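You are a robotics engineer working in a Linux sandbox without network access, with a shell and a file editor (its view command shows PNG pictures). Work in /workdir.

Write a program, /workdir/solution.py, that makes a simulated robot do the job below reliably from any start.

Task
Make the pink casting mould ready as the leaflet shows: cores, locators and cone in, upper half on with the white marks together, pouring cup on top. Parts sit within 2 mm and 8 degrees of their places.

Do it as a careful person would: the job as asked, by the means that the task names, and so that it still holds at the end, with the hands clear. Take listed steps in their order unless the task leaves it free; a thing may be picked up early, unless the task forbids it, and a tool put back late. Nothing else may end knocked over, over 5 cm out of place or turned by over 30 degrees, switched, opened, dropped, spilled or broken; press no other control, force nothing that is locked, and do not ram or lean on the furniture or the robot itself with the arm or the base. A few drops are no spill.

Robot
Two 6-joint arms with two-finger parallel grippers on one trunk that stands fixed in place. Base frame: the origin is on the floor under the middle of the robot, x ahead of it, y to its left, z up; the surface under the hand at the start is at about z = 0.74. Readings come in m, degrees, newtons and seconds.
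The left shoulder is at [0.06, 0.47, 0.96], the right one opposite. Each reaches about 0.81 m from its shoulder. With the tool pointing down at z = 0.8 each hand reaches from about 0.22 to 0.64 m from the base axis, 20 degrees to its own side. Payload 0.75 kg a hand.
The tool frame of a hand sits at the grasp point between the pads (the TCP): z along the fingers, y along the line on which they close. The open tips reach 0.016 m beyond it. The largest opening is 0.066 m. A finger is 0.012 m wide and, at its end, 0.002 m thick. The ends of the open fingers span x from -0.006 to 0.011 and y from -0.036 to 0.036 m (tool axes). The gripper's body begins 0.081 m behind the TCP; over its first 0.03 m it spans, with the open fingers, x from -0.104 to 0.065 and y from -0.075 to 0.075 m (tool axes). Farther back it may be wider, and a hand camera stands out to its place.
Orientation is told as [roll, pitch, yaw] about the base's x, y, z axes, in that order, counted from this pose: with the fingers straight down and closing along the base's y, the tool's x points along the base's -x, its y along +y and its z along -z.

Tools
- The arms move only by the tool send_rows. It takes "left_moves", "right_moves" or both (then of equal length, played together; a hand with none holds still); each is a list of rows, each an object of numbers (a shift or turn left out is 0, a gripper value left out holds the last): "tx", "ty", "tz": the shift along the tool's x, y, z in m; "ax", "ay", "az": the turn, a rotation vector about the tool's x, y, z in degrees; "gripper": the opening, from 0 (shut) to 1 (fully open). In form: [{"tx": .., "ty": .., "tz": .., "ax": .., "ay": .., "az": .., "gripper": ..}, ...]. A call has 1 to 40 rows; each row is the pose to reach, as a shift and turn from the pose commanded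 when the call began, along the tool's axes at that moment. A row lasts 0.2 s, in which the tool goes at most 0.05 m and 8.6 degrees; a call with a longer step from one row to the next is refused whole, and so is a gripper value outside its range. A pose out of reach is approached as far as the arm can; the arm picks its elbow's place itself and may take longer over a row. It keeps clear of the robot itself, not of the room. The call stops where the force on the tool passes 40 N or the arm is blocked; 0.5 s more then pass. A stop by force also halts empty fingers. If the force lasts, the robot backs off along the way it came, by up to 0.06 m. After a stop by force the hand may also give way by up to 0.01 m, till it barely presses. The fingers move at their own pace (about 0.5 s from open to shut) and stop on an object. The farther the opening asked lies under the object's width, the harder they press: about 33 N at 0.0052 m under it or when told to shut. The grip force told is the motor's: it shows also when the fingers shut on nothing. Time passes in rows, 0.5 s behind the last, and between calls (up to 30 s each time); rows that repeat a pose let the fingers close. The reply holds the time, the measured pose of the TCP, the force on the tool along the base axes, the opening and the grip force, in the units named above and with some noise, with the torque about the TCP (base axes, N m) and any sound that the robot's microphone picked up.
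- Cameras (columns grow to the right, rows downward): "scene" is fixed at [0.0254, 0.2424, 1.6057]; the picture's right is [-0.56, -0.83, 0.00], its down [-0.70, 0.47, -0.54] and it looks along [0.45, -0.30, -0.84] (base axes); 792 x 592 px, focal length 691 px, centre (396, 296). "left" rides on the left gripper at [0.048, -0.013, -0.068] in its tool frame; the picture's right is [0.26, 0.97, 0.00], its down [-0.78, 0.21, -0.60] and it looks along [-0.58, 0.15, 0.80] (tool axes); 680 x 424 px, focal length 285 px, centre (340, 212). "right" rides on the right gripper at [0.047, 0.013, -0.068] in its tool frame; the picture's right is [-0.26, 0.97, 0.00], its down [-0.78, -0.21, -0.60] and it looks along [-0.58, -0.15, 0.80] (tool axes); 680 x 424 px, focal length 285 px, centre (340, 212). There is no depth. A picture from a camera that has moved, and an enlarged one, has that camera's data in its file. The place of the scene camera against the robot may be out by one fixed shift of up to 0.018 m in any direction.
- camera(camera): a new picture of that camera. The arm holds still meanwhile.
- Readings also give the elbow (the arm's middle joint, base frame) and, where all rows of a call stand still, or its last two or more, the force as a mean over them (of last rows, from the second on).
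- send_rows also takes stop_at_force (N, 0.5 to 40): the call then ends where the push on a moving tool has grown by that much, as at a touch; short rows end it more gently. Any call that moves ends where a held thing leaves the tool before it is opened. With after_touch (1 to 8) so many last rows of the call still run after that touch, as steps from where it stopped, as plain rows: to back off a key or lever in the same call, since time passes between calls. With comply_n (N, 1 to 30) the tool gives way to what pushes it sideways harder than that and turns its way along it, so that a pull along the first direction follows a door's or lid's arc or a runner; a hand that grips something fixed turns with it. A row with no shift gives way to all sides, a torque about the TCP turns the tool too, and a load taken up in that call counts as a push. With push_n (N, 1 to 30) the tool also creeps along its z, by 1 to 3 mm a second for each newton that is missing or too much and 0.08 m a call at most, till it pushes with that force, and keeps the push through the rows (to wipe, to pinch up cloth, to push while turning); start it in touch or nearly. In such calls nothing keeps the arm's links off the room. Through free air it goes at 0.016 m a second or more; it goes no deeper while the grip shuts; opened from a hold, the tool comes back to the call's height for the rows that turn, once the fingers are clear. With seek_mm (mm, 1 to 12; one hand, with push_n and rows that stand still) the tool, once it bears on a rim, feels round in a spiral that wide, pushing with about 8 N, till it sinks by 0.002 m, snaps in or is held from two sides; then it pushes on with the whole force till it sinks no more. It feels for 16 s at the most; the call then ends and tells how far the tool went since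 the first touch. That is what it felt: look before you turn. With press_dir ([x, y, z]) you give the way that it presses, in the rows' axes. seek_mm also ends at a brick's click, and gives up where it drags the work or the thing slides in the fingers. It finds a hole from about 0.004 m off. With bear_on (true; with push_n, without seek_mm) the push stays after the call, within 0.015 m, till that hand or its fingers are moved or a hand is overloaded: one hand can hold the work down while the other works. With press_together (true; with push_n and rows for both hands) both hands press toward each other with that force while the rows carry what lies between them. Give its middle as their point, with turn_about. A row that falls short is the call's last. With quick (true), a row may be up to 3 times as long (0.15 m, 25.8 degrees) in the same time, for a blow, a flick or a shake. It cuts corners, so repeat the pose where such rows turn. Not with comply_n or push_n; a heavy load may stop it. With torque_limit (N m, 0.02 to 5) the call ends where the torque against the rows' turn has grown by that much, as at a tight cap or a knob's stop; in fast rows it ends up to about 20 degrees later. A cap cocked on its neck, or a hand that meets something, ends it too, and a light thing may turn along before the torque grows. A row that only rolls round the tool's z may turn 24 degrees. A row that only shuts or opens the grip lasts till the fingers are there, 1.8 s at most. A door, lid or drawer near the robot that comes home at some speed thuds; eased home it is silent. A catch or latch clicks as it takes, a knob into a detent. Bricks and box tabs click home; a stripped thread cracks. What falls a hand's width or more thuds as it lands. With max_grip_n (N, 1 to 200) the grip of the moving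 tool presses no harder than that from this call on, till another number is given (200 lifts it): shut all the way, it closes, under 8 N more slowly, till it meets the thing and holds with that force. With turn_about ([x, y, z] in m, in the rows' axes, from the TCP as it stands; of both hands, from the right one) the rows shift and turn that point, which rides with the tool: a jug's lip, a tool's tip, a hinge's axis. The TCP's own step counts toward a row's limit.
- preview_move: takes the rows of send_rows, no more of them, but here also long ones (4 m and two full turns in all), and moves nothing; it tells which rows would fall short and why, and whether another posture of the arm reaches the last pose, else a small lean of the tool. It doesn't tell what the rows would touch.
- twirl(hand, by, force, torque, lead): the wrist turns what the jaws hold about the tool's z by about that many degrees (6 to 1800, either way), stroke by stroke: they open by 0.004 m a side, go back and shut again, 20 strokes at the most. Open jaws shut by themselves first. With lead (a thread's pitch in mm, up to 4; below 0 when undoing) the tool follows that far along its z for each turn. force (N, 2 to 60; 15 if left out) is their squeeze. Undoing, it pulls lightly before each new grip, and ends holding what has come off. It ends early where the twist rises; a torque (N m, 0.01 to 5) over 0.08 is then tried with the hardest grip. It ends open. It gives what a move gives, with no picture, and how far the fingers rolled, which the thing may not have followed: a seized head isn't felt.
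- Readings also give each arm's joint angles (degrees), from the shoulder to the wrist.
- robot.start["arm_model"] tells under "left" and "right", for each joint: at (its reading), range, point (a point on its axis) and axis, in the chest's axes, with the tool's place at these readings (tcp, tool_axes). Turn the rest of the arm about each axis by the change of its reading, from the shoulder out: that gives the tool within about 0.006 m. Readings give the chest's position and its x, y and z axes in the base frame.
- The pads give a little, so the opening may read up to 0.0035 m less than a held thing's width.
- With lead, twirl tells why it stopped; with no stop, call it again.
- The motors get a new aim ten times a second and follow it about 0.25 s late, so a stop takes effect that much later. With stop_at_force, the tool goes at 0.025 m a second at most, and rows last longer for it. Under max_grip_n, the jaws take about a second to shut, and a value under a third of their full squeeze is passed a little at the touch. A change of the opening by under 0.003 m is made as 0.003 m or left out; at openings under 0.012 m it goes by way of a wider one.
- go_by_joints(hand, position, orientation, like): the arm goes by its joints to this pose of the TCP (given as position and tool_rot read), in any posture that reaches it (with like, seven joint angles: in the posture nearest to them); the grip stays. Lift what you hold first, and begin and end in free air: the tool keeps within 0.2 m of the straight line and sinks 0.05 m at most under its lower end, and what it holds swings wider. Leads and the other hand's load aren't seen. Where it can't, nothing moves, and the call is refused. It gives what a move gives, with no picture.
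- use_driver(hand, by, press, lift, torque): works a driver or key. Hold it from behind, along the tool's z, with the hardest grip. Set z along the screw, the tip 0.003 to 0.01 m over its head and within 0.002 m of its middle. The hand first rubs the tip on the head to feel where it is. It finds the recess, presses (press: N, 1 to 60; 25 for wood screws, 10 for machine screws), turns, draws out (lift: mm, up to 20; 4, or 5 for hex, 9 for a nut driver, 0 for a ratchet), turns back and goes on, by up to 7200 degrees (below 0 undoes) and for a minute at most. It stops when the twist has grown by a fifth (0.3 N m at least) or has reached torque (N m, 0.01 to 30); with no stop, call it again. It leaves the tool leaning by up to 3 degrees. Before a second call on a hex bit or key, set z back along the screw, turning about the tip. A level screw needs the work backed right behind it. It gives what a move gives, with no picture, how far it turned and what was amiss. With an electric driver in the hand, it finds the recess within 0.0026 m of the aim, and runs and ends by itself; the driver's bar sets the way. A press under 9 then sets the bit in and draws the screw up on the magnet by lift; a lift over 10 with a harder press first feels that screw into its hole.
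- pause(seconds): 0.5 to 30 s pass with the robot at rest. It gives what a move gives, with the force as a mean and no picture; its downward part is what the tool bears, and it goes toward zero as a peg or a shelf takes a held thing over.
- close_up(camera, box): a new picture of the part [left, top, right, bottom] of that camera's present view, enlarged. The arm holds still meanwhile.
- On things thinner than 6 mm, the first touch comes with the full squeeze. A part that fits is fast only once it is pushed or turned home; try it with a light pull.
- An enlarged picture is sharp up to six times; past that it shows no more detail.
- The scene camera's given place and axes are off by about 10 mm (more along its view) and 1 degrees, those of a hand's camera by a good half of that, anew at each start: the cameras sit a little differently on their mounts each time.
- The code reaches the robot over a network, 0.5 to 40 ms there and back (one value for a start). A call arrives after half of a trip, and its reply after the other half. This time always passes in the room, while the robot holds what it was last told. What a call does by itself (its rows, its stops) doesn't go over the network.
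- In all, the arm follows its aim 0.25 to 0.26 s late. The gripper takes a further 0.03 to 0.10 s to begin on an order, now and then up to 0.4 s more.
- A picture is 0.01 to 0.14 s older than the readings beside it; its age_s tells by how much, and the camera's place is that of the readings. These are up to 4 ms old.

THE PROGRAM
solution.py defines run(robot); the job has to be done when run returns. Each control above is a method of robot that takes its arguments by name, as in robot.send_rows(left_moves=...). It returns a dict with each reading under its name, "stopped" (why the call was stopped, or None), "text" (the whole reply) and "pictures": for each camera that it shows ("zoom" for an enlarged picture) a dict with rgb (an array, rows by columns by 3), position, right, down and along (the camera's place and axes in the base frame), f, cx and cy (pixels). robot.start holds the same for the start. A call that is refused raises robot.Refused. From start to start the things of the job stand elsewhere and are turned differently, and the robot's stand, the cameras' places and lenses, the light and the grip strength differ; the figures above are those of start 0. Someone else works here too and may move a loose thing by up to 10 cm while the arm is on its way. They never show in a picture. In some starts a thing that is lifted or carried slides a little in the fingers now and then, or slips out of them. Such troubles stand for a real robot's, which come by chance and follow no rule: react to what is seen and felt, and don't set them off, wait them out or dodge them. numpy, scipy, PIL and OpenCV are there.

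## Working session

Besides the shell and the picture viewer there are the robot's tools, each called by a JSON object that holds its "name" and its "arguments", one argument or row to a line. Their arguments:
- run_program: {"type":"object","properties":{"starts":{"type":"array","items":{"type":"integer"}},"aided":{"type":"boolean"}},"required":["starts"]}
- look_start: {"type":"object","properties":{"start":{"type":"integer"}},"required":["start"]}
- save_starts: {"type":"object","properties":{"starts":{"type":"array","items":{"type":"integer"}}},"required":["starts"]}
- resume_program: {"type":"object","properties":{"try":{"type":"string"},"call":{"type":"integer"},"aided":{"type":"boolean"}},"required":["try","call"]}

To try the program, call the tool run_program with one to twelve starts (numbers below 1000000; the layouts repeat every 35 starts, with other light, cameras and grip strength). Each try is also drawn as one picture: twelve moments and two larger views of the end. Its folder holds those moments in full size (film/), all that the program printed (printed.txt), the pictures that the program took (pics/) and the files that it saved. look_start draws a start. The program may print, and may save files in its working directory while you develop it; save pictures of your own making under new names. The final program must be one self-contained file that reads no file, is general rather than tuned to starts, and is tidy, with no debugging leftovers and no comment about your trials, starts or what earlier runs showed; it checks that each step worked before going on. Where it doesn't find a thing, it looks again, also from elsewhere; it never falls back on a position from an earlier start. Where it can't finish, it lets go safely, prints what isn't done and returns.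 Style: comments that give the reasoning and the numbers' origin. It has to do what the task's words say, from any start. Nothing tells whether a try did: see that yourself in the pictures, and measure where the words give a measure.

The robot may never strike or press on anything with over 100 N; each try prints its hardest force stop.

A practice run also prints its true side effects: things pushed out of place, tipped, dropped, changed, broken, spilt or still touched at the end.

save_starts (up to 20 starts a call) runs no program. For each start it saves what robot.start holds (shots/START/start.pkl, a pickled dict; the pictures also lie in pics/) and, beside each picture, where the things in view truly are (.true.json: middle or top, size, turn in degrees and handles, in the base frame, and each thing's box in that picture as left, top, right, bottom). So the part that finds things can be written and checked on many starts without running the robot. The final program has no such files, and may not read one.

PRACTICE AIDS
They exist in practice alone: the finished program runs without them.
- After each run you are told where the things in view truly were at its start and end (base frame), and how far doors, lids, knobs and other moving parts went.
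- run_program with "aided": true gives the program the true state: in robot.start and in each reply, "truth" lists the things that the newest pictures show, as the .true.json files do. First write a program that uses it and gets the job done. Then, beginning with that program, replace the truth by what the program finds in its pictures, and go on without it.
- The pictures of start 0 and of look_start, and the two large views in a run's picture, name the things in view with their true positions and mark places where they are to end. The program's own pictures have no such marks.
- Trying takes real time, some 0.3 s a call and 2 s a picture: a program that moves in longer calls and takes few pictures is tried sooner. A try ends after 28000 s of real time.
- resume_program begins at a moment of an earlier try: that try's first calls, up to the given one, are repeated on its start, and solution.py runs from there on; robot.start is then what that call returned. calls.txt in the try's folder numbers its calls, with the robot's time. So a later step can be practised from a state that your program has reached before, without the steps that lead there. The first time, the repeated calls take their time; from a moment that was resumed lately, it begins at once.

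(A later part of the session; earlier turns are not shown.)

```bash
cd /workdir && cat src/a_geometry.py src/b_shapes.py
```

```text
import copy

import cv2
import numpy as np
from scipy.spatial.transform import Rotation

# ---------------------------------------------------------------------------
# Frames. Lengths are in millimetres and angles in degrees. A frame is a 4 x 4
# matrix; the helpers also take whole arrays of them.
# ---------------------------------------------------------------------------

X, Y, Z = range(3)


def shift(x=0.0, y=0.0, z=0.0):
    x, y, z = np.broadcast_arrays(x, y, z)
    frame = np.tile(np.eye(4), x.shape + (1, 1))
    frame[..., :3, 3] = np.stack([x, y, z], -1)
    return frame


def shift_to(point):
    return shift(*np.moveaxis(np.asarray(point, float), -1, 0))


def about(axis, degrees):
    angle = np.radians(degrees)
    frame = np.tile(np.eye(4), angle.shape + (1, 1))
    a, b = (axis + 1) % 3, (axis + 2) % 3
    frame[..., a, a] = frame[..., b, b] = np.cos(angle)
    frame[..., b, a] = np.sin(angle)
    frame[..., a, b] = -np.sin(angle)
    return frame


def frame_of(point, axes):
    frame = shift_to(point)
    frame[..., :3, :3] = axes
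    return frame


def origin(frame):
    return frame[..., :3, 3]


def inverse(frame):
    axes = np.swapaxes(frame[..., :3, :3], -1, -2)
    return frame_of(-(axes @ frame[..., :3, 3:])[..., 0], axes)


def carry(frame, points):
    """Points given in the frame, in the axes that the frame is given in."""
    return points @ np.swapaxes(frame[..., :3, :3], -1, -2) + frame[..., None, :3, 3]


def nudged(frame, step):
    """The frame shifted by step[:3] and turned about its origin by step[3:]."""
    step = np.asarray(step, float)
    turn = Rotation.from_rotvec(step[..., 3:], degrees=True).as_matrix()
    return frame_of(origin(frame) + step[..., :3], turn @ frame[..., :3, :3])


def step_between(start, end):
    """The step that nudges the one frame onto the other."""
    turn = end[..., :3, :3] @ np.swapaxes(start[..., :3, :3], -1, -2)
    turn = Rotation.from_matrix(turn).as_rotvec(degrees=True)
    return np.concatenate([origin(end) - origin(start), turn], -1)


def length(vectors):
    return np.linalg.norm(vectors, axis=-1)


def unit(vectors):
    return vectors / np.maximum(length(vectors), 1e-9)[..., None]


def level(degrees):
    """The level unit vector with this heading."""
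    angle = np.radians(degrees)
    return np.stack([np.cos(angle), np.sin(angle), 0 * angle], -1)


def heading(vectors):
    return np.degrees(np.arctan2(vectors[..., Y], vectors[..., X]))


def angle_between(a, b):
    return np.degrees(np.arccos(np.clip((unit(a) * unit(b)).sum(-1), -1, 1)))


def wrapped(degrees):
    return (degrees + 180) % 360 - 180


def lean(frame):
    """How far the frame's z is from pointing up."""
    return np.degrees(np.arccos(np.clip(frame[..., Z, Z], -1, 1)))


def grid(*ranges):
    """Every combination of the ranges, as one flat array for each of them."""
    return [values.ravel() for values in np.meshgrid(*ranges, indexing="ij")]


# ---------------------------------------------------------------------------
# Kinematics. The six joints are waist, shoulder, elbow, forearm roll, wrist
# pitch and wrist roll; the lengths and ranges are those of the robot's arm model.
# ---------------------------------------------------------------------------

SHOULDERS = {"left": np.array([60.0, 470, 960]), "right": np.array([60.0, -470, 960])}
UPPER_ARM = np.array([60.0, 0, 300])
FOREARM = 300.0
WRIST_TO_TCP = 200.0
FINGERS_DOWN = about(Y, 180.0)
# The wrist is kept bent, away from its singularity, and all joints some degrees
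# inside their ranges, since the command has to run ahead of the joint.
LOWEST_ANGLES = np.array([-120, -60, -59, -150, 10, -168.0])
HIGHEST_ANGLES = np.array([120, 66, 80, 150, 118, 168.0])


def links(side, angles):
    """Frames after each of the six joints, and that of the TCP."""
    offsets = [SHOULDERS[side], (0, 0, 0), UPPER_ARM, (FOREARM, 0, 0), (0, 0, 0), (0, 0, 0)]
    frames = [np.eye(4)]
    for joint, (offset, axis) in enumerate(zip(offsets, (Z, Y, Y, X, Y, X))):
        frames.append(frames[-1] @ shift(*offset) @ about(axis, angles[..., joint]))
    return frames[1:] + [frames[-1] @ shift(WRIST_TO_TCP) @ about(Y, 90.0)]


def tcp_of(side, angles):
    return links(side, angles)[-1]


def angles_of(side, tcp):
    """Joint angles, elbow up, for a pose of the TCP; out of reach the arm is straight."""
    wrist = origin(tcp) - WRIST_TO_TCP * tcp[..., :3, Z] - SHOULDERS[side]
    out, up, span, upper = length(wrist[..., :2]), wrist[..., Z], length(wrist), length(UPPER_ARM)
    bend = np.clip((upper**2 + span**2 - FOREARM**2) / (2 * upper * span), -1, 1)
    rise = np.arctan2(up, out) + np.arccos(bend)
    waist = heading(wrist)
    shoulder = np.degrees(np.arctan2(UPPER_ARM[Z], UPPER_ARM[X]) - rise)
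    droop = -np.degrees(np.arctan2(up - upper * np.sin(rise), out - upper * np.cos(rise)))
    rest = about(Y, -droop) @ about(Z, -waist) @ tcp @ about(Y, -90.0)
    twists = np.degrees([np.arctan2(rest[..., Y, X], -rest[..., Z, X]),
                         np.arccos(np.clip(rest[..., X, X], -1, 1)),
                         np.arctan2(rest[..., X, Y], rest[..., X, Z])])
    return np.stack([waist, shoulder, droop - shoulder, *twists], -1)


def gravity_torques(side, angles, load):
    """Torque of the weight on each joint in N m, for links of about 0.75 kg and a load in kg."""
    frames = links(side, angles)
    at = [origin(frame) / 1000 for frame in frames]
    masses = [(1, 0.8, (at[1] + at[2]) / 2), (2, 0.75, (at[2] + at[3]) / 2),
              (4, 0.75, at[3] + 0.4 * (at[6] - at[3])), (4, load, at[6])]
    torques = np.zeros(np.shape(angles))
    for joint, axis in ((1, Y), (2, Y), (3, X), (4, Y)):
        for last_joint, mass, centre in masses:
            if joint <= last_joint:
                moment = np.cross(centre - at[joint], [0, 0, -9.8 * mass])
                torques[..., joint] += (moment * frames[joint][..., :3, axis]).sum(-1)
    return torques


def hand_frame(point, yaw, pitch):
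    """A hand whose fingers close along a level line; pitch swings them away from the camera."""
    return shift_to(point) @ about(Z, yaw) @ about(Y, -np.asarray(pitch, float)) @ FINGERS_DOWN


# ---------------------------------------------------------------------------
# Shapes, as measured in enlarged pictures. A part's frame lies in the middle of
# its foot, with z towards its top.
# ---------------------------------------------------------------------------

TABLE_TOP, BOARD_TOP, MOULD_TOP = 740.0, 752.0, 772.0
MOULD_RADIUS, MOULD_THICKNESS = 89.8, 20.0


class Solid:
    """A stack of rings, with points along its edges to compare with a picture."""

    def __init__(self, rings, spacing=1.2):
        rings = np.asarray(rings, float)
        self.corners = rings.reshape(-1, 3)
        beside = np.roll(rings, -1, 1)
        walls = unit(np.cross(beside[1:] - rings[:-1], rings[1:] - beside[:-1]))
        lid = np.tile([0, 0, 1.0], (1, rings.shape[1], 1))
        faces = np.concatenate([-lid, walls, lid])
        # Each edge, by its two ends and the normals of the two faces that meet in it.
        around = np.stack([rings, beside, faces[:-1], faces[1:]], -2).reshape(-1, 4, 3)
        along = np.stack([rings[:-1], rings[1:], walls, np.roll(walls, 1, 1)], -2).reshape(-1, 4, 3)
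        edges = np.concatenate([around, along])
        span = edges[:, 1] - edges[:, 0]
        counts = np.maximum(np.round(length(span) / spacing), 1).astype(int)
        share = np.concatenate([(np.arange(count) + 0.5) / count for count in counts])
        which = np.repeat(np.arange(len(edges)), counts)
        self.points = edges[which, 0] + share[:, None] * span[which]
        self.spans = span[which] / counts[which, None]
        self.faces = edges[which, 2:]
        self.sharp = angle_between(self.faces[:, 0], self.faces[:, 1]) > 43

    def outline(self, eye):
        """The edge points that show from there: the silhouette and the sharp creases."""
        facing = (self.faces * (eye - self.points)[:, None]).sum(-1) > 0
        shown = (facing[:, 0] != facing[:, 1]) | (facing[:, 0] & self.sharp)
        return self.points[shown], self.spans[shown]


class Assembly:
    """Several solids that are fitted as one."""

    def __init__(self, solids):
        self.solids = solids
        self.corners = np.concatenate([solid.corners for solid in solids])

    def outline(self, eye):
        return map(np.concatenate, zip(*(solid.outline(eye) for solid in self.solids)))


class Above:
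    """What shows of a solid that is sunk in a hole up to this height."""

    def __init__(self, solid, height):
        self.solid, self.height, self.corners = solid, height, solid.corners

    def outline(self, eye):
        points, spans = self.solid.outline(eye)
        return points[points[:, Z] > self.height], spans[points[:, Z] > self.height]


class Turned(Solid):
    """A body of revolution from its (radius, height) pairs, perhaps with a bore in its top."""

    def __init__(self, profile, bore=None):
        self.radii, self.heights = np.array(profile, float).T
        top, widest = self.heights[-1], self.radii.max()
        self.hollow = bore is not None
        if self.hollow:
            profile = [*profile, (bore, top + 0.01), (bore, top - 1.5)]
        circle = level(np.linspace(0, 360, 32 if widest < 20 else 96, endpoint=False))
        super().__init__([circle * radius + [0, 0, height] for radius, height in profile],
                         1.2 if widest < 20 else 3)

    def outline(self, eye):
        points, spans = super().outline(eye)
        if not self.hollow:
            return points, spans
        # The two hollow parts are not convex, so they hide some of their own edges.
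        sights = points[:, None] + unit(eye - points)[:, None] * np.geomspace(0.6, 60, 16)[:, None]
        inside = ((length(sights[..., :2]) < np.interp(sights[..., Z], self.heights, self.radii) - 0.4)
                  & (sights[..., Z] > 0.1) & (sights[..., Z] < self.heights[-1] - 0.1)).any(1)
        return points[~inside], spans[~inside]


def finger(side, gap, back):
    """The last `back` mm of one finger. The hand's frame lies between the two tips."""
    tip = np.array([[-5, 0, 0], [5, 0, 0], [5, 1.5, 0], [-5, 1.5, 0.0]])
    at_25 = np.array([[-13, 2.2, -25], [10.5, 2.2, -25], [10.5, 11.7, -25], [-13, 12, -25.0]])
    rings = np.array([tip + (at_25 - tip) * back / 25, tip]) + [0, gap / 2, 0]
    return (rings * [1, side, 1])[:, ::side]


ROUND_HOLES = [(56.0, bearing) for bearing in (0, 90, 180, 270)]
DROP_HOLES = [(52.0, bearing) for bearing in (45, 135, 225, 315)]
LOCATOR_HOLES = [(77.0, bearing) for bearing in (20, 160, 250)]
DROP_SECTION = np.vstack([6.5 * level(np.arange(-120, 121, 40.0)), [[-11.5, 0.8, 0], [-11.5, -0.8, 0]]])


class Kind:
    """A kind of part: its shape, where it goes, and how it can rest and be held.

    seats: its places in the lower half's frame. grip_height: where the fingers take it, high
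    enough to leave them over the hole. rests: the (lean, spin) pairs in which it lies still.
    keyed: its heading matters. two_ended: both ends are alike.
    """

    def __init__(self, name, solid, holes, depth, grip_height, rests=(), keyed=False,
                 two_ended=False):
        self.name, self.solid, self.depth = name, solid, depth
        self.seats = [about(Z, float(bearing)) @ shift(out, 0, -depth) for out, bearing in holes]
        self.rests, self.keyed, self.two_ended = [(0, 0), *rests], keyed, two_ended
        self.grip_height = grip_height
        self.height = solid.corners[:, Z].max()
        self.radius = length(solid.corners[:, :2]).max()
        self.middle = np.array([0, 0, self.height / 2])
        self.blocks = [solid.corners]

    def flipped(self, frame):
        return frame @ shift(z=self.height) @ about(X, 180.0)

    def rest_of(self, frame):
        """The lean of the resting pose that the frame is near to, or None."""
        tips = [tip for tip, _ in self.rests] + [180] * self.two_ended
        return next((tip for tip in tips if abs(tip - lean(frame)) < 6), None)

    def resting(self, point, yaw, tip, spin=0.0):
        """The frame of such a part, tipped over and spun, that rests on this point."""
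        turned = about(Z, yaw) @ about(Y, np.asarray(tip, float)) @ about(Z, np.asarray(spin, float))
        turned = turned @ shift_to(-self.middle)
        lowest = carry(turned, self.solid.corners)[..., Z].min(-1)
        return shift_to(point) @ shift(z=-lowest) @ turned


DOME = [(7 * np.cos(angle), 13 + 7 * np.sin(angle)) for angle in np.radians([0, 18, 36, 54, 72, 86])]
CONE = Kind("cone", Turned([(12, 0), (13, 1), (13, 13.9), (2, 24)]), [(0, 0)], 6, 12.5,
            [(90, 0), (137, 0)])
DROP = Kind("drop core", Solid([DROP_SECTION * size + [0, 0, height]
                                for size, height in ((0.8, 0), (1, 2.1), (1, 19.9), (0.8, 22))]),
            DROP_HOLES, 10, 17, [(90, spin) for spin in (20, -20, 60, -60, 100, -100, 120.6, -120.6)],
            keyed=True, two_ended=True)
ROUND = Kind("round core", Turned([(5.6, 0), (7, 2.3), (7, 19.7), (5.6, 22)]), ROUND_HOLES,
             10, 17, [(90, 0)], two_ended=True)
LOCATOR = Kind("locator", Turned([(6, 0), (7, 1), *DOME]), LOCATOR_HOLES, 6, 12.3, [(90, 0)])
UPPER = Kind("upper half", Turned([(MOULD_RADIUS, 0), (MOULD_RADIUS, 20), (18, 20.01), (18, 42)], 12),
             [(0, 0)], 0, 31, keyed=True)
CUP = Kind("pouring cup", Turned([(10.8, 0), (11.8, 1), (11.8, 14), (16, 14.01), (16, 16), (26, 36),
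                                  (26, 46)], 24), [(0, 0)], -28, 41, [(67, 0), (180, 0)])
HALF_CORNERS = UPPER.solid.corners[UPPER.solid.corners[:, Z] <= MOULD_THICKNESS]
UPPER.blocks = [HALF_CORNERS, UPPER.solid.corners[UPPER.solid.corners[:, Z] > MOULD_THICKNESS]]
LEAFLET_ORDER = [CONE, DROP, ROUND, LOCATOR, UPPER, CUP]
```

```bash
cd /workdir && cat src/d_arm.py
```

```text
# ---------------------------------------------------------------------------
# Calibration. The hands truly lie some millimetres and degrees from where they
# are read, so each sight of the lower half corrects a model of the arm (a Kalman
# filter): a shift of its base, an offset of each joint, and one of the hand.
# ---------------------------------------------------------------------------

TIPS_FROM_TCP = shift(3, 0, 16.5)
ARM_DOUBT = [5, 5, 5, 1, 1.5, 1.5, 3, 3, 1, 1, 1, 1, 1, 5]
MOULD_DOUBT = [300, 300, 90]


class Calibration:
    """The state holds 14 numbers for each arm, then x, y and heading of the lower half."""

    def __init__(self):
        self.state = np.zeros(31)
        self.doubt = np.diag(np.array(ARM_DOUBT * 2 + MOULD_DOUBT, float)**2)

    @staticmethod
    def terms(side, state):
        own = state[..., :14] if side == "left" else state[..., 14:28]
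        offsets = np.concatenate([own[..., 3:8], 0 * own[..., :1]], -1)
        return shift_to(own[..., :3]), offsets, TIPS_FROM_TCP @ nudged(np.eye(4), own[..., 8:])

    def hand(self, side, angles, state=None):
        base, offsets, tips = self.terms(side, self.state if state is None else state)
        return base @ tcp_of(side, angles + offsets) @ tips

    def angles(self, side, hand):
        base, offsets, tips = self.terms(side, self.state)
        return angles_of(side, inverse(base) @ hand @ inverse(tips)) - offsets

    def mould(self, state=None):
        x, y, turn = (self.state if state is None else state)[..., 28:].T
        return shift(x, y, MOULD_TOP) @ about(Z, turn)

    def release_mould(self, frame):
        """The lower half may have moved: start its place afresh from this frame."""
        self.state[28:] = [*origin(frame)[:2], heading(frame[:3, X])]
        self.doubt[28:], self.doubt[:, 28:] = 0, 0
        self.doubt[28:, 28:] = np.diag(np.array(MOULD_DOUBT, float)**2)

    def learn(self, side, angles, mould, spread):
        """Take in a sight of the lower half; False if it can't have stayed where it was."""
        seen = inverse(self.hand(side, angles)) @ mould
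        # The arm is not quite rigid: 0.4 mm and 0.15 degrees are left over in any such model.
        loose = 0.4 + 0.002 * length(origin(seen))
        noise = 0.3 * spread + np.diag([loose**2] * 3 + [0.15**2] * 3)
        state = self.state
        for _ in range(3):
            tried = state + np.vstack([np.zeros(31), 0.01 * np.eye(31)])
            misses = step_between(self.mould(tried), self.hand(side, angles, tried) @ seen)
            slopes = (misses[1:] - misses[0]).T / 0.01
            miss = misses[0] + slopes @ (self.state - state)
            weight = np.linalg.inv(slopes @ self.doubt @ slopes.T + noise)
            gain = self.doubt @ slopes.T @ weight
            state = self.state - gain @ miss
        if miss @ weight @ miss > 45:
            return False
        self.state, self.doubt = state, self.doubt - gain @ slopes @ self.doubt
        self.doubt[:28, :28] += np.diag((0.01 * np.array(ARM_DOUBT * 2))**2)
        return True


# ---------------------------------------------------------------------------
# Moving an arm
# ---------------------------------------------------------------------------

WIDEST_GAP = 66.0
# A soft joint with friction rests short of its command by a + b * torque + way * (c + d * |torque|)
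# degrees, where way is the sign of its last motion. These are typical a, b, c and d, from the
# difference of command and reading; each move refines them.
USUAL_LAG = [[0, 0, 0.15, 0, 0], [-0.4, -0.16, 0.2, 0.14, 0], [0, -0.1, 0.15, 0.08, 0],
             [0, -0.7, 0.15, 0, 0], [0, -0.7, 0.22, 0, 0], [0, 0, 0.22, 0, 0]]
STILL = np.array([0.025, 0.04, 0.05, 0.1, 0.1, 0.2])


class Blocked(Exception):
    """The arm was stopped on its way."""


def usual_mount(side):
    """The hand camera's place in the hand's frame, as the robot's description gives it."""
    sign = 1 if side == "left" else -1
    right, along = unit(np.array([[0.256 * sign, 0.967, 0], [-0.576, 0.153 * sign, 0.803]]))
    down = unit(np.cross(along, right))
    axes = np.stack([np.cross(down, along), down, along], -1)
    return inverse(TIPS_FROM_TCP) @ frame_of([47.3, -12.6 * sign, -68], axes)


class Arm:
    def __init__(self, robot, side, calibration):
        self.robot, self.side, self.calibration = robot, side, calibration
        self.mount = usual_mount(side)
        self.lag = np.array(USUAL_LAG, float)
        self.lag_doubt = np.tile(np.diag([0.2, 0.05, 0.1, 0.03, 0.2])**2, (6, 1, 1))
        self.way = np.zeros(6)
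        self.load = 0.0
        self.read(robot.start)
        self.aim = self.angles

    def read(self, reply):
        turn = Rotation.from_euler("xyz", reply[f"{self.side}_tool_rot"], degrees=True).as_matrix()
        tcp = frame_of(1000 * np.array(reply[f"{self.side}_position"]), turn) @ FINGERS_DOWN
        self.angles = angles_of(self.side, tcp)
        self.gap = 1000 * reply[f"{self.side}_finger_gap"]
        self.reply = reply

    @property
    def hand(self):
        return self.calibration.hand(self.side, self.angles)

    def angles_for(self, hand):
        return self.calibration.angles(self.side, hand)

    def restate_aim(self):
        """Command the aim absolutely, since rows only shift a command that can't be read."""
        tcp = tcp_of(self.side, self.aim) @ inverse(FINGERS_DOWN)
        try:
            self.read(self.robot.go_by_joints(
                hand=self.side, position=(origin(tcp) / 1000).tolist(),
                orientation=Rotation.from_matrix(tcp[:3, :3]).as_euler("xyz", degrees=True).tolist(),
                like=self.reply[f"{self.side}_joint angles"]))
        except self.robot.Refused:
            self.aim = self.angles + (self.lag_terms(self.angles, self.way) * self.lag).sum(-1)

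    def lag_terms(self, angles, way):
        torque = gravity_torques(self.side, angles, self.load)
        one = np.ones_like(torque)
        return np.stack([one, torque, way * one, way * abs(torque), one], -1)

    def forget_ripple(self, steps):
        """The last term is the friction's local ripple, which fades over some degrees of travel."""
        kept = np.exp(-abs(steps).sum(0) / 5 - 0.1)
        self.lag[:, 4] *= kept
        self.lag_doubt[:, 4] *= kept[:, None]
        self.lag_doubt[:, :, 4] *= kept[:, None]
        self.lag_doubt[:, 4, 4] += (1 - kept**2) * 0.2**2

    def learn_lag(self, moved):
        terms = self.lag_terms(self.angles, self.way)
        misses = self.aim - self.angles - (self.lag * terms).sum(1)
        # A joint that stuck tells something only if it was pulled harder than thought needed.
        telling = (self.way != 0) & (abs(misses).max() < 2.5) & ((moved * self.way > 0.05) | (misses * self.way > 0))
        for joint in np.flatnonzero(telling):
            doubt, term = self.lag_doubt[joint], terms[joint]
            gain = doubt @ term / (term @ doubt @ term + 0.1**2)
            self.lag[joint] += gain * misses[joint].clip(-0.8, 0.8)
            doubt -= np.outer(gain, term @ doubt)

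    def send(self, aims, gap=None, **options):
        """Command these joint angles one after the other, in rows within the robot's limits."""
        rows = []
        for start, end in zip([self.aim, *aims], aims):
            step = step_between(tcp_of(self.side, start), tcp_of(self.side, end))
            count = int(max(length(step[:3]) / 44, length(step[3:]) / 7.6)) + 1
            rows += list(np.linspace(start, end, count + 1)[1:])
        # 20 rows turn the tool by less than half a turn, which keeps their rotation vectors unique.
        for first in range(0, len(rows), 20):
            part = np.array(rows[first:first + 20])
            tools = inverse(tcp_of(self.side, self.aim)) @ tcp_of(self.side, part)
            steps = step_between(np.eye(4), tools) / [1000, 1000, 1000, 1, 1, 1]
            moves = [dict(zip(("tx", "ty", "tz", "ax", "ay", "az"), step)) for step in steps.tolist()]
            if gap is not None:
                moves[0]["gripper"] = float(np.clip(gap / WIDEST_GAP, 0, 1))
            self.read(self.robot.send_rows(**{f"{self.side}_moves": moves}, **options))
            self.aim = part[-1]
            if self.reply["stopped"]:
                self.aim = self.angles
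                raise Blocked(self.reply["stopped"])

    def follow(self, path, gap=None, free=True, **options):
        """Go along these joint angles, with each command ahead of its joint by the lag.

        A joint that is to stay is commanded to the middle of its friction, where it sticks.
        """
        before = self.angles
        steps = np.diff(np.vstack([before, path]), axis=0)
        ways = np.sign(steps) * (abs(steps).sum(0) > STILL)
        self.way = ways[-1]
        self.forget_ripple(steps)
        aims = path + (self.lag_terms(path, ways) * self.lag).sum(-1)
        self.send([*aims, aims[-1]], gap, **options)
        if free:
            self.learn_lag(self.angles - before)

    def settle(self, hand, tolerance, tries=5):
        """Correct till the fingertips are within the tolerance sideways and twice that in height."""
        for _ in range(tries):
            miss = step_between(self.hand, hand)
            turned = length(miss[3:]) > 1.5
            if length(miss[:3] * [1, 1, 0.5]) < tolerance and not turned:
                return
            if turned:
                self.follow(self.angles_for(hand)[None])
                continue
            # The three big joints alone make up for a small error of the wrist.
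            near = self.calibration.hand(self.side, self.angles + 0.01 * np.eye(6)[:3])
            slopes = (origin(near) - origin(self.hand)).T / 0.01
            step = np.linalg.solve(slopes.T @ slopes + 0.05 * np.eye(3), slopes.T @ miss[:3])
            self.follow((self.angles + np.r_[step, 0, 0, 0])[None])

    def line(self, hand, pace=10.0, gap=None, **options):
        """Go straight to a pose of the hand, by `pace` mm a row."""
        step = step_between(self.hand, hand)
        count = int(max(length(step[:3]) / pace, length(step[3:]) / 5)) + 1
        shares = np.linspace(0, 1, count + 1)[1:, None]
        self.follow(self.angles_for(nudged(self.hand, shares * step)), gap, **options)

    def grip(self, gap, **options):
        self.send([self.aim], gap, **options)

    def picture(self, point=None, size=None):
        """A view with the fingers masked; with a point, enlarged to `size` mm around it."""
        place = self.hand @ self.mount
        if point is None:
            picture = self.robot.camera(camera=self.side)["pictures"][self.side]
        else:
            whole = View(self.robot.start["pictures"][self.side], place)
            frame = np.array(whole.free.shape[::-1], float)
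            half = frame / 2 * np.clip(size * whole.scale(point) / frame[1], 1 / 6, 1)
            middle = np.clip(whole.pixels(point), half, frame - half)
            box = np.r_[middle - half, middle + half].clip(0, np.tile(frame, 2))
            picture = self.robot.close_up(camera=self.side, box=box.tolist())["pictures"]["zoom"]
        view = View(picture, place)
        for side in (-1, 1):
            corners = carry(self.hand, finger(side, self.gap, 75).reshape(-1, 3))
            view.hide(corners, 0.8 * view.scale(origin(self.hand)))
        return view

    def find_mount(self):
        """Find the open fingertips in the hand's own picture, which tells where the camera sits.

        Gives how well their silhouettes fit, and that mount.
        """
        view = self.picture(origin(self.hand), 80)
        view.place, view.free[:] = usual_mount(self.side), 1
        tips = Assembly([Solid(finger(side, self.gap, 16), 0.8) for side in (-1, 1)])
        bright = view.rgb.max(-1).clip(55, 100).astype(float)

        def likeness(frame):
            shares = []
            for side in (-1, 1):
                whole, tip = (carry(frame, finger(side, self.gap, back).reshape(-1, 3))
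                              for back in (75, 1))
                near = view.cover(tip, 5 * view.scale(origin(frame))) > 0
                shares.append(correlation(bright[near], 1.0 - view.cover(whole)[near]))
            return np.mean(shares)

        frames = [fit_solid(tips, shift(x, y, z), [view], np.eye(6)[:3] * 3, 2)[0]
                  for x, y, z in zip(*grid([-8, 0, 8], [-8, 0, 8], [-8, 0, 8]))]
        fits = [fit_solid(tips, frame, [view], np.diag([1, 1, 1, 0.4, 0.4, 0.4]), 5, 0.6)
                for frame in sorted(frames, key=likeness)[-6:]]
        frame, _ = max(fits, key=lambda fit: fit[1] + likeness(fit[0]))
        return likeness(frame), inverse(frame) @ view.place
```

```bash
cd /workdir && cat src/c_vision.py src/c_wparts.py
```

```text
# ---------------------------------------------------------------------------
# Pictures
# ---------------------------------------------------------------------------

def blurred(image, sigma):
    return cv2.GaussianBlur(image, (0, 0), sigma)


def sample(image, pixels, outside=0):
    pixels = np.asarray(pixels, np.float32)
    table = pixels.reshape(len(pixels), -1, 2)
    values = cv2.remap(image, table, None, cv2.INTER_LINEAR, borderValue=[outside] * 4)
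    return values.reshape(pixels.shape[:-1] + image.shape[2:])


def correlation(a, b):
    return ((a - a.mean()) * (b - b.mean())).mean() / (a.std() * b.std() + 1e-9) if len(a) else 0.0


class View:
    """A picture and where it was taken from; the camera's axes are right, down and along."""

    def __init__(self, picture, place):
        self.rgb = picture["rgb"]
        self.focal = picture["f"]
        self.middle = np.array([picture["cx"], picture["cy"]]) - 0.5
        self.place = place
        self.free = np.ones(self.rgb.shape[:2], np.uint8)
        self.edge_maps = {}

    @property
    def eye(self):
        return origin(self.place)

    def pixels(self, points):
        seen = (points - self.eye) @ self.place[:3, :3]
        return seen[..., :2] / np.maximum(seen[..., 2:], 1) * self.focal + self.middle

    def rays(self, pixels):
        slopes = (np.asarray(pixels) - self.middle) / self.focal
        return unit(np.concatenate([slopes, 1 + 0 * slopes[..., :1]], -1) @ self.place[:3, :3].T)

    def on_plane(self, pixels, height):
        rays = self.rays(pixels)
        return self.eye + rays * (height - self.eye[Z]) / np.minimum(rays[..., Z:], -1e-3)

    def scale(self, point):
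        """Pixels to the millimetre at that point."""
        return self.focal / np.maximum((point - self.eye) @ self.place[:3, Z], 1)

    def cover(self, corners, margin=0):
        """Mask of the pixels that the hull of these points covers."""
        mask = np.zeros_like(self.free)
        hull = cv2.convexHull(np.clip(self.pixels(corners), -2e4, 2e4).round().astype(np.int32))
        cv2.fillConvexPoly(mask, hull, 1)
        if margin >= 1:
            cv2.polylines(mask, [hull], True, 1, 2 * int(margin))
        return mask

    def hide(self, corners, margin):
        self.free &= 1 - self.cover(corners, margin)

    def shows(self, points):
        return sample(self.free, self.pixels(points)) > 0

    def normals(self, points, spans):
        """Normals and lengths of small pieces of edge in the picture."""
        along = self.pixels(points + spans / 2) - self.pixels(points - spans / 2)
        return unit(np.stack([along[:, 1], -along[:, 0]], -1)), length(along)

    def slopes(self, points, normals, pivot):
        """How far each point goes along its normal for a nudge about the pivot, in pixels."""
        seen = (points - self.eye) @ self.place[:3, :3]
        inward = -(normals * seen[:, :2]).sum(1) / seen[:, 2]
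        pull = (np.c_[normals, inward] * self.focal / seen[:, 2:]) @ self.place[:3, :3].T
        return np.c_[pull, np.radians(np.cross(points - pivot, pull))]

    def edges(self, width):
        """Edge direction as a double-angle vector, of about the same size for faint and strong
        edges, since polished steel mirrors the wood and hardly stands out from it."""
        if 0 not in self.edge_maps:
            shades = np.log(blurred(self.rgb.astype(np.float32), 1.1) + 20)
            down, right = np.gradient(shades, axis=(0, 1))
            xx, yy, xy = (right * right).sum(2), (down * down).sum(2), (right * down).sum(2)
            around = blurred(xx + yy, 2.5) + 0.012**2
            self.edge_maps[0] = np.dstack([xx - yy, 2 * xy]) / around[..., None] / 2
        if width not in self.edge_maps:
            self.edge_maps[width] = blurred(self.edge_maps[0], width) * np.hypot(1, width / 1.2)
        return self.edge_maps[width]


# ---------------------------------------------------------------------------
# Fitting a solid to the edges in pictures
# ---------------------------------------------------------------------------

TRIALS = np.random.default_rng(0).normal(size=(400, 6))


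def edge_tables(solid, frame, views, pivot, reach):
    """For the outline's points: the edge strength along their normals, how a nudge moves
    them along that table, and their weights. `reach` is the search's width in mm."""
    tables, slopes, weights = [], [], []
    for view in views:
        points, spans = solid.outline(carry(inverse(frame), view.eye[None])[0])
        points, spans = carry(frame, points), spans @ frame[:3, :3].T
        shown = view.shows(points) if len(points) else []
        if np.sum(shown) < 5:
            continue
        points, spans = points[shown], spans[shown]
        normals, sizes = view.normals(points, spans)
        scale = view.scale(pivot)
        pitch = max(reach * scale / 20, 0.3)
        line = view.pixels(points)[:, None] + np.arange(-20, 21)[:, None] * pitch * normals[:, None]
        width = 0 if pitch < 0.8 else 2 ** int(np.log2(pitch * 1.5))
        doubled = np.c_[normals[:, 0]**2 - normals[:, 1]**2, 2 * normals[:, 0] * normals[:, 1]]
        tables.append((sample(view.edges(width), line) * doubled[:, None]).sum(-1).clip(-0.2, 1))
        slopes.append(view.slopes(points, normals, pivot) / pitch)
        weights.append(sizes / scale)
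    if not tables:
        return None
    return np.concatenate(tables), np.concatenate(slopes), np.concatenate(weights)


def fit_solid(solid, frame, views, freedom, rounds=5, shrink=0.5):
    """Move the frame till the outline lies on edges; gives the frame and the share that does.

    Each row of `freedom` is a nudge, about the solid's middle, by which the frame may be off.
    Many nudges are tried at once, and the search then narrows around the best of them.
    """
    middle = shift_to(solid.corners.mean(0))
    pose, spread, score = frame @ middle, np.asarray(freedom, float), 0.0
    size = length(solid.corners - origin(middle)).max()
    for _ in range(rounds):
        reach = 2.5 * length(np.sqrt((spread**2).sum(0)) * np.repeat([0.7, size / 100], 3))
        found = edge_tables(solid, pose @ inverse(middle), views, origin(pose), reach)
        if found is None:
            return frame, 0.0
        tables, slopes, weights = found
        starts = np.arange(len(tables)) * 41
        best, width = np.zeros(6), spread
        for _ in range(3):
            steps = np.vstack([best, best + TRIALS[:, :len(width)] @ width])
            places = (steps @ slopes.T + 20.5).clip(0, 40).astype(int) + starts
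            scores = tables.ravel()[places] @ weights / weights.sum()
            leaders = steps[np.argsort(-scores)[:12]]
            best, score = leaders[0], scores.max()
            _, sizes, axes = np.linalg.svd(np.vstack([(leaders - best) / 4, width / 4]), False)
            width = (sizes[:, None] * axes)[:len(spread)]
        pose, spread = nudged(pose, best), spread * shrink
    return pose @ inverse(middle), score


# ---------------------------------------------------------------------------
# The lower half. Its frame lies in the middle of its top, with x towards the
# white mark. Its engraving gives the camera's place to about 0.1 mm.
# ---------------------------------------------------------------------------

WHITE_MARK = np.array([[77, -8, 0], [77, 8, 0], [89.5, 0, 0.0]])
RIM, RECESS, RAY = range(3)


def engraving():
    """Dark discs (middle, radius) and grooves (start, end, width, kind) in the top."""
    discs, grooves, middle = [(np.zeros(3), 20.0)], [], np.zeros(3)
    for holes, radius in ((ROUND_HOLES, 11.1), (DROP_HOLES, 9.6), (LOCATOR_HOLES, 7.3)):
        discs += [(out * level(bearing), radius) for out, bearing in holes]
    for out, bearing in ROUND_HOLES + DROP_HOLES:
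        grooves.append((middle, out * level(bearing), 3.7, RECESS))
    for out, bearing in DROP_HOLES:
        for angle in np.linspace(-140, 140, 19):
            start, reach = out * level(bearing), 19.5 + 4 * np.cos(np.radians(angle))
            grooves.append((start, start + reach * level(bearing + angle), 2.0, RAY))
    return discs, grooves


def engraved_depth(points):
    """How far inside the engraving these points lie; below zero outside it."""
    discs, grooves = engraving()
    depths = [radius - length(points - middle) for middle, radius in discs]
    for start, end, width, _ in grooves:
        share = ((points - start) @ (end - start) / length(end - start)**2).clip(0, 1)
        depths.append(width / 2 - length(points - start - share[..., None] * (end - start)))
    return np.max(depths, 0)


def engraving_edges():
    """Points on the edges, their normals towards the brighter side, and their kinds."""
    discs, grooves = engraving()
    circle = level(np.arange(0, 360, 3.0))
    edges = [(MOULD_RADIUS * way, -way, RIM) for way in circle]
    for middle, radius in discs:
        circle = level(np.linspace(0, 360, int(2.4 * radius), endpoint=False))
        edges += [(middle + radius * way, way, RECESS) for way in circle if radius != 9.6]
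    for start, end, width, kind in grooves:
        way = unit(end - start)
        for out in (13, length(end - start) - 1.5) if kind == RAY else np.arange(23, 44, 4.5):
            for normal in level(heading(way) + np.array([-90, 90])):
                edges.append((start + out * way + width / 2 * normal, normal, kind))
    points, normals, kinds = map(np.array, zip(*edges))
    open_side = engraved_depth(points + 0.8 * normals) < -0.3
    return points[open_side], normals[open_side], kinds[open_side]


def flat_grid(half, pitch):
    steps = np.arange(-half, half + pitch / 2, pitch)
    return np.stack([*np.meshgrid(steps, steps), np.zeros((len(steps),) * 2)], -1)


ENGRAVING_EDGES = engraving_edges()
DISC_PICTURE = (MOULD_RADIUS + 0.5 - length(flat_grid(100, 1))).clip(0, 1).astype(np.float32)
ENGRAVING_PICTURE = (engraved_depth(flat_grid(100, 1)) + 0.5).clip(0, 1).astype(np.float32)


def pinkness(rgb):
    """Above zero on the mould: more red over green than wood or brass has."""
    shades = np.log(rgb.astype(np.float32) + 6)
    red, yellow = shades[..., 0] - shades[..., 1], shades[..., 1] - shades[..., 2]
    return np.minimum(red - 0.3, red - yellow - 0.08)


def from_above(view, frame, half, pitch):
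    """The frame's x-y plane as seen from above, and where the picture shows it."""
    pixels = view.pixels(carry(frame, flat_grid(half, pitch)))
    return sample(blurred(view.rgb, 0.7), pixels), sample(view.free, pixels) > 0


def match_engraving(view, frame, span, turns):
    """The best place and turn of the engraving near the frame, to a millimetre or two."""
    image, shown = from_above(view, frame, 100 + span, 1)
    pink = (pinkness(image) > 0) & (image[..., 0] > 25) & shown
    red = image[..., 0].astype(np.float32) * pink
    bright = cv2.dilate(cv2.blur(red, (3, 3)), np.ones((31, 31), np.uint8))
    dark = ((bright - red) / (bright + 1) / 0.4).clip(0, 1) * pink
    other = ~pink & shown & (image[..., 0] > 90)
    outline = cv2.matchTemplate((1.0 * pink - other).astype(np.float32), DISC_PICTURE - 0.5,
                                cv2.TM_CCORR)
    pattern = blurred((dark - 0.25 * pink).astype(np.float32), 1.5)
    matches = []
    for turn in turns:
        template = cv2.warpAffine(ENGRAVING_PICTURE - 0.25 * DISC_PICTURE,
                                  cv2.getRotationMatrix2D((100, 100), -float(turn), 1), (201, 201))
        scores = cv2.matchTemplate(pattern, template, cv2.TM_CCORR) + outline / 6
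        _, score, _, (column, row) = cv2.minMaxLoc(scores)
        matches.append((score, column - span, row - span, turn))
    _, x, y, turn = max(matches)
    return frame @ shift(x, y) @ about(Z, float(turn))


def track_engraving(view, frame, reaches=(5, 4, 3, 1.5, 0.8, 0.6)):
    """The lower half's frame and its covariance from the edges near a guess, or None."""
    image = blurred(view.rgb, 0.6).astype(np.float32)
    shade, pink = image[..., 0] - 0.5 * image[..., 1], pinkness(image)
    along = np.linspace(-1, 1, 25)
    for reach in reaches:
        # The rays stand 3 mm apart, so they join in only once the guess is close.
        marks, outward, kinds = ENGRAVING_EDGES
        used = ((kinds != RAY) | (reach < 1)) & view.shows(carry(frame, marks))
        if used.sum() < 40:
            return None
        marks, outward, kinds = marks[used], outward[used] @ frame[:3, :3].T, kinds[used]
        points = carry(frame, marks)
        pixels = view.pixels(points)
        normals, _ = view.normals(points, np.cross(frame[:3, Z], outward))
        scales = ((view.pixels(points + 0.1 * outward) - pixels) * normals).sum(1) * 10
        normals, scales = normals * np.sign(scales)[:, None], abs(scales)
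        half = np.maximum(scales * reach, 1.5)
        line = pixels[:, None] + (half[:, None] * along)[..., None] * normals[:, None]
        ahead = 0.75 * normals[:, None]
        high, low = sample(shade, line + ahead), sample(shade, line - ahead)
        on_pink = ((sample(pink, line + 2 * ahead) > 0) & (sample(view.free, line) > 0)
                   & ((sample(pink, line - 2 * ahead) > 0) | (kinds == RIM)[:, None]))
        rise = high - low
        rows, peak = np.arange(len(rise)), (rise * on_pink * (1 - 0.3 * along**2)).argmax(1)
        peak = peak.clip(1, 23)
        before, top, after = (rise[rows, peak + step] for step in (-1, 0, 1))
        between = (0.5 * (before - after) / np.minimum(before - 2 * top + after, -1e-6)).clip(-1, 1)
        found = (on_pink[rows, peak] & (top >= np.maximum(before, after))
                 & (top > 0.04 * (high + low + 10)[rows, peak]) & ((kinds != RAY) | (scales > 0.9)))
        if found.sum() < 30:
            return None
        targets = (pixels + (half * (along[peak] + between / 12))[:, None] * normals)[found]
        for _ in range(4):
            points = carry(frame, marks[found])
            misses = ((view.pixels(points) - targets) * normals[found]).sum(1)
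            slopes = view.slopes(points, normals[found], origin(frame))
            weighted = slopes.T / (1 + (misses / (0.2 * half[found]))**2)
            certainty = weighted @ slopes + np.diag([1e-3] * 3 + [1e-2] * 3)
            frame = nudged(frame, -np.linalg.solve(certainty, weighted @ misses))
    close = (abs(misses) < np.maximum(0.6, 0.25 * scales[found])).sum()
    if close < max(40, 0.25 * (used.sum() - ((kinds == RAY) & (scales <= 0.9)).sum())):
        return None
    return frame, np.linalg.inv(certainty)


def mark_evidence(view, frame):
    """How well the white mark and the locator holes, which break the symmetry, fit the frame."""
    spots = [out * level(bearing) for out, bearing in LOCATOR_HOLES] + [WHITE_MARK.mean(0)]
    points = carry(frame, np.array(spots))
    beside = carry(frame, np.array([carry(about(Z, 11.0), spot[None])[0] for spot in spots]))
    green = blurred(view.rgb[..., 1], 1).astype(np.float32) + 6
    ratio = np.log(sample(green, view.pixels(points), 1) / sample(green, view.pixels(beside), 1))
    return ((ratio * [-1, -1, -1, 1] / 0.4).clip(-1, 1) - 0.5) @ (view.shows(points) * 1.0)


def pink_discs(view):
    """Middles of the two places in the picture that look most like a mould half."""
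    table = shift(450, -50, MOULD_TOP)
    image, shown = from_above(view, table, 500, 4)
    pink = (pinkness(image) > 0) & (image[..., 0] > 25) & shown
    disc = cv2.resize(DISC_PICTURE, (51, 51), interpolation=cv2.INTER_AREA)
    votes = cv2.filter2D((pink - 0.7 * (shown & ~pink)).astype(np.float32), -1, disc / disc.sum())
    middles = []
    for _ in range(2):
        _, share, _, (column, row) = cv2.minMaxLoc(votes)
        if share > 0.25:
            middles.append(origin(table) + [4 * column - 500, 4 * row - 500, 0])
        cv2.circle(votes, (column, row), 35, 0, -1)
    return middles


def find_lower_half(view):
    """The lower half's frame and covariance, wherever in the picture it is, or None."""
    for middle in pink_discs(view):
        found = track_engraving(view, match_engraving(view, shift_to(middle), 30, range(0, 90, 5)))
        if found:
            quarters = [found[0] @ about(Z, 90.0 * quarter) for quarter in range(4)]
            evidence = [mark_evidence(view, frame) for frame in quarters]
            if np.diff(sorted(evidence))[-1] > 0.6:
                return track_engraving(view, quarters[np.argmax(evidence)], (1.5, 0.8, 0.6))
    return None


# ---------------------------------------------------------------------------
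# Recognising a part from close by
# ---------------------------------------------------------------------------

UNSEEN, WOOD, PINK, BRASS, DARK, GREY, WHITE, OTHER = range(8)
# Log brightness, log red over green and log green over blue of the bench's wood.
USUAL_WOOD = np.array([4.75, 0.18, 0.35])


def colours(view):
    """The colour class of each pixel, taken relative to the wood, which cancels a colour cast."""
    rgb = blurred(view.rgb.astype(np.float32), 0.8)
    red, green, blue = np.moveaxis(np.log(rgb + 6), -1, 0)
    tones = np.dstack([green, red - green, green - blue])
    woody = (abs(tones - USUAL_WOOD) < [0.8, 0.1, 0.15]).all(-1) & (view.free > 0)
    wood = np.median(tones[woody], 0) if woody.mean() > 0.03 else USUAL_WOOD
    light, redder, yellower = np.moveaxis(tones - wood, -1, 0)
    neutral = (abs(redder + 0.13) < 0.13) & (abs(yellower + 0.3) < 0.18)
    classes = {UNSEEN: view.free == 0, PINK: pinkness(rgb) > 0,
               BRASS: (yellower > 0.25) & (redder > -0.12), DARK: light < -1.2 + 0.5 * neutral,
               GREY: neutral & (light < 0), WHITE: neutral,
               WOOD: (abs(redder) < 0.11) & (abs(yellower) < 0.25)}
    return np.select(list(classes.values()), list(classes), OTHER).astype(np.uint8)


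def shrunk(mask, pixels):
    return cv2.distanceTransform(mask.astype(np.uint8), cv2.DIST_L2, 5) > pixels


def grown(mask, pixels):
    return ~shrunk(~mask, pixels)


def opened(mask, pixels):
    """The mask without what is thinner than twice that."""
    return grown(shrunk(mask, pixels), pixels)


class Patch:
    """The patch of brass, steel or black nearest to a point; its area is 0 if there is none."""

    def __init__(self, view, point):
        labels, scale, self.view, self.area = colours(view), view.scale(point), view, 0.0
        pixel, nearest = view.pixels(point), 22 * scale
        near = view.cover(point[None], 44 * scale) > 0
        for family in ([BRASS], [DARK, GREY, WHITE]):
            mask = opened(np.isin(labels, family) & near, 1.2 * scale).astype(np.uint8)
            count, numbers, stats, middles = cv2.connectedComponentsWithStats(mask)
            for number in range(1, count):
                area = stats[number, cv2.CC_STAT_AREA] / scale**2
                distance = length(middles[number] - pixel) - 0.25 * np.sqrt(area) * scale
                if area > 35 and distance < nearest:
                    nearest, self.area, self.mask = distance, area, numbers == number
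                    self.ray = view.rays(middles[number])
        if self.area:
            self.shares = np.bincount(labels[self.mask], minlength=8) / self.mask.sum()

    def kinds(self):
        """What it may be. The limits are wide, as polished sides take on the wood's colour."""
        dark = self.shares[DARK]
        if self.shares[BRASS]:
            return [DROP]
        fitting = {LOCATOR: self.area < 450 and dark > 0.15, ROUND: self.area < 450 and dark < 0.5,
                   CONE: 150 < self.area < 900 and dark < 0.5, CUP: self.area > 600}
        return [kind for kind in fitting if fitting[kind]]

    def share_inside(self, kind, frame):
        corners = carry(frame, kind.solid.corners)
        return self.view.cover(corners, self.view.scale(origin(frame)))[self.mask].mean()


def meeting_point(patches, point):
    """Where the sight lines to the patches meet; along a single line it stays near the point."""
    across = [np.eye(3) - np.outer(patch.ray, patch.ray) for patch in patches]
    pull = sum(part @ (patch.view.eye - point) for part, patch in zip(across, patches))
    return point + np.linalg.solve(sum(across) + 0.01 * np.eye(3), pull)


def guesses(kind, point):
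    """Frames for each way in which such a part may stand, lean or lie, with its top at the point."""
    for tip, spin in [*kind.rests, (35, 0)]:
        yaws = np.arange(0, 180 if kind.two_ended and tip == 90 else 360, 22.5)
        for yaw in yaws if tip % 180 or kind.keyed else [0.0]:
            frame = kind.resting(np.zeros(3), yaw, tip, spin)
            corners = carry(frame, kind.solid.corners)
            top = corners[corners[:, Z] > (0 if kind is DROP else 0.55) * corners[:, Z].max() - 1]
            yield shift_to(point - (top.min(0) + top.max(0)) / 2) @ frame


def recognise(patches, point):
    """The kind, frame and score of the part that explains these patches best."""
    views, point = [patch.view for patch in patches], meeting_point(patches, point)

    def fit(kind, frame, *search):
        frame, score = fit_solid(kind.solid, frame, views, *search)
        score *= np.mean([patch.share_inside(kind, frame) for patch in patches])
        # Leaning on something is rarer than resting, which decides between like outlines.
        return kind, frame, score * (1 if kind.rest_of(frame) is not None else 0.9)

    best = (None, None, 0.0)
    for kind in {kind for patch in patches for kind in patch.kinds()}:
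        wide = 5 if kind is CUP else 2.5
        fits = [fit(kind, frame, np.diag([wide, wide, wide, 6, 6, 6]), 2)
                for frame in guesses(kind, point)]
        for _, frame, _ in sorted(fits, key=lambda found: -found[2])[:6]:
            found = fit(kind, frame, np.diag([1, 1, 1, 5, 5, 5.0]), 6, 0.6)
            best = max(best, found, key=lambda found: found[2])
    return best


def spread_of(sideways, height, tilt, turn=0.0):
    """A freedom for fit_solid along and about the base's axes."""
    sizes = np.array([sideways, sideways, height, tilt, tilt, turn], float)
    return np.diag(sizes)[sizes > 0]


def turned_to_mark(views, frame):
    """The upper half's frame turned so that its x points at the white mark; None if not seen."""
    flat = flat_grid(90, 0.5)
    band = (length(flat) > 72) & (length(flat) < MOULD_RADIUS - 1.5)
    for view in views:
        image, shown = from_above(view, frame @ shift(z=MOULD_THICKNESS), 90, 0.5)
        green = image[..., 1].astype(float)
        if not (band & shown).any():
            continue
        white = band & shown & (pinkness(image) < -0.1) & (green > 1.3 * np.median(green[band & shown]))
        # The mark is a triangle of 100 mm2, that is 400 of these cells.
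        if 200 < white.sum() < 700:
            middle = np.median(flat[white], 0)
            near = band & (length(flat - middle) < 12)
            if shown[near].all() and white[near].sum() > 200:
                return frame @ about(Z, heading(flat[white & near].mean(0)))
    return None


def upper_half_near(views, frame, doubt):
    """The upper half's frame and score, from a guess that may be off by `doubt` mm sideways."""
    offsets = [-doubt, 0, doubt] if doubt > 4 else [0]
    fits = [fit_solid(UPPER.solid, shift(x, y) @ frame, views, spread_of(min(doubt, 4), 1, 0), 3)
            for x, y in zip(*grid(offsets, offsets))]
    frame, _ = max(fits, key=lambda fit: fit[1])
    return fit_solid(UPPER.solid, frame, views, spread_of(1, 1.5, 0.7), 5, 0.6)
```

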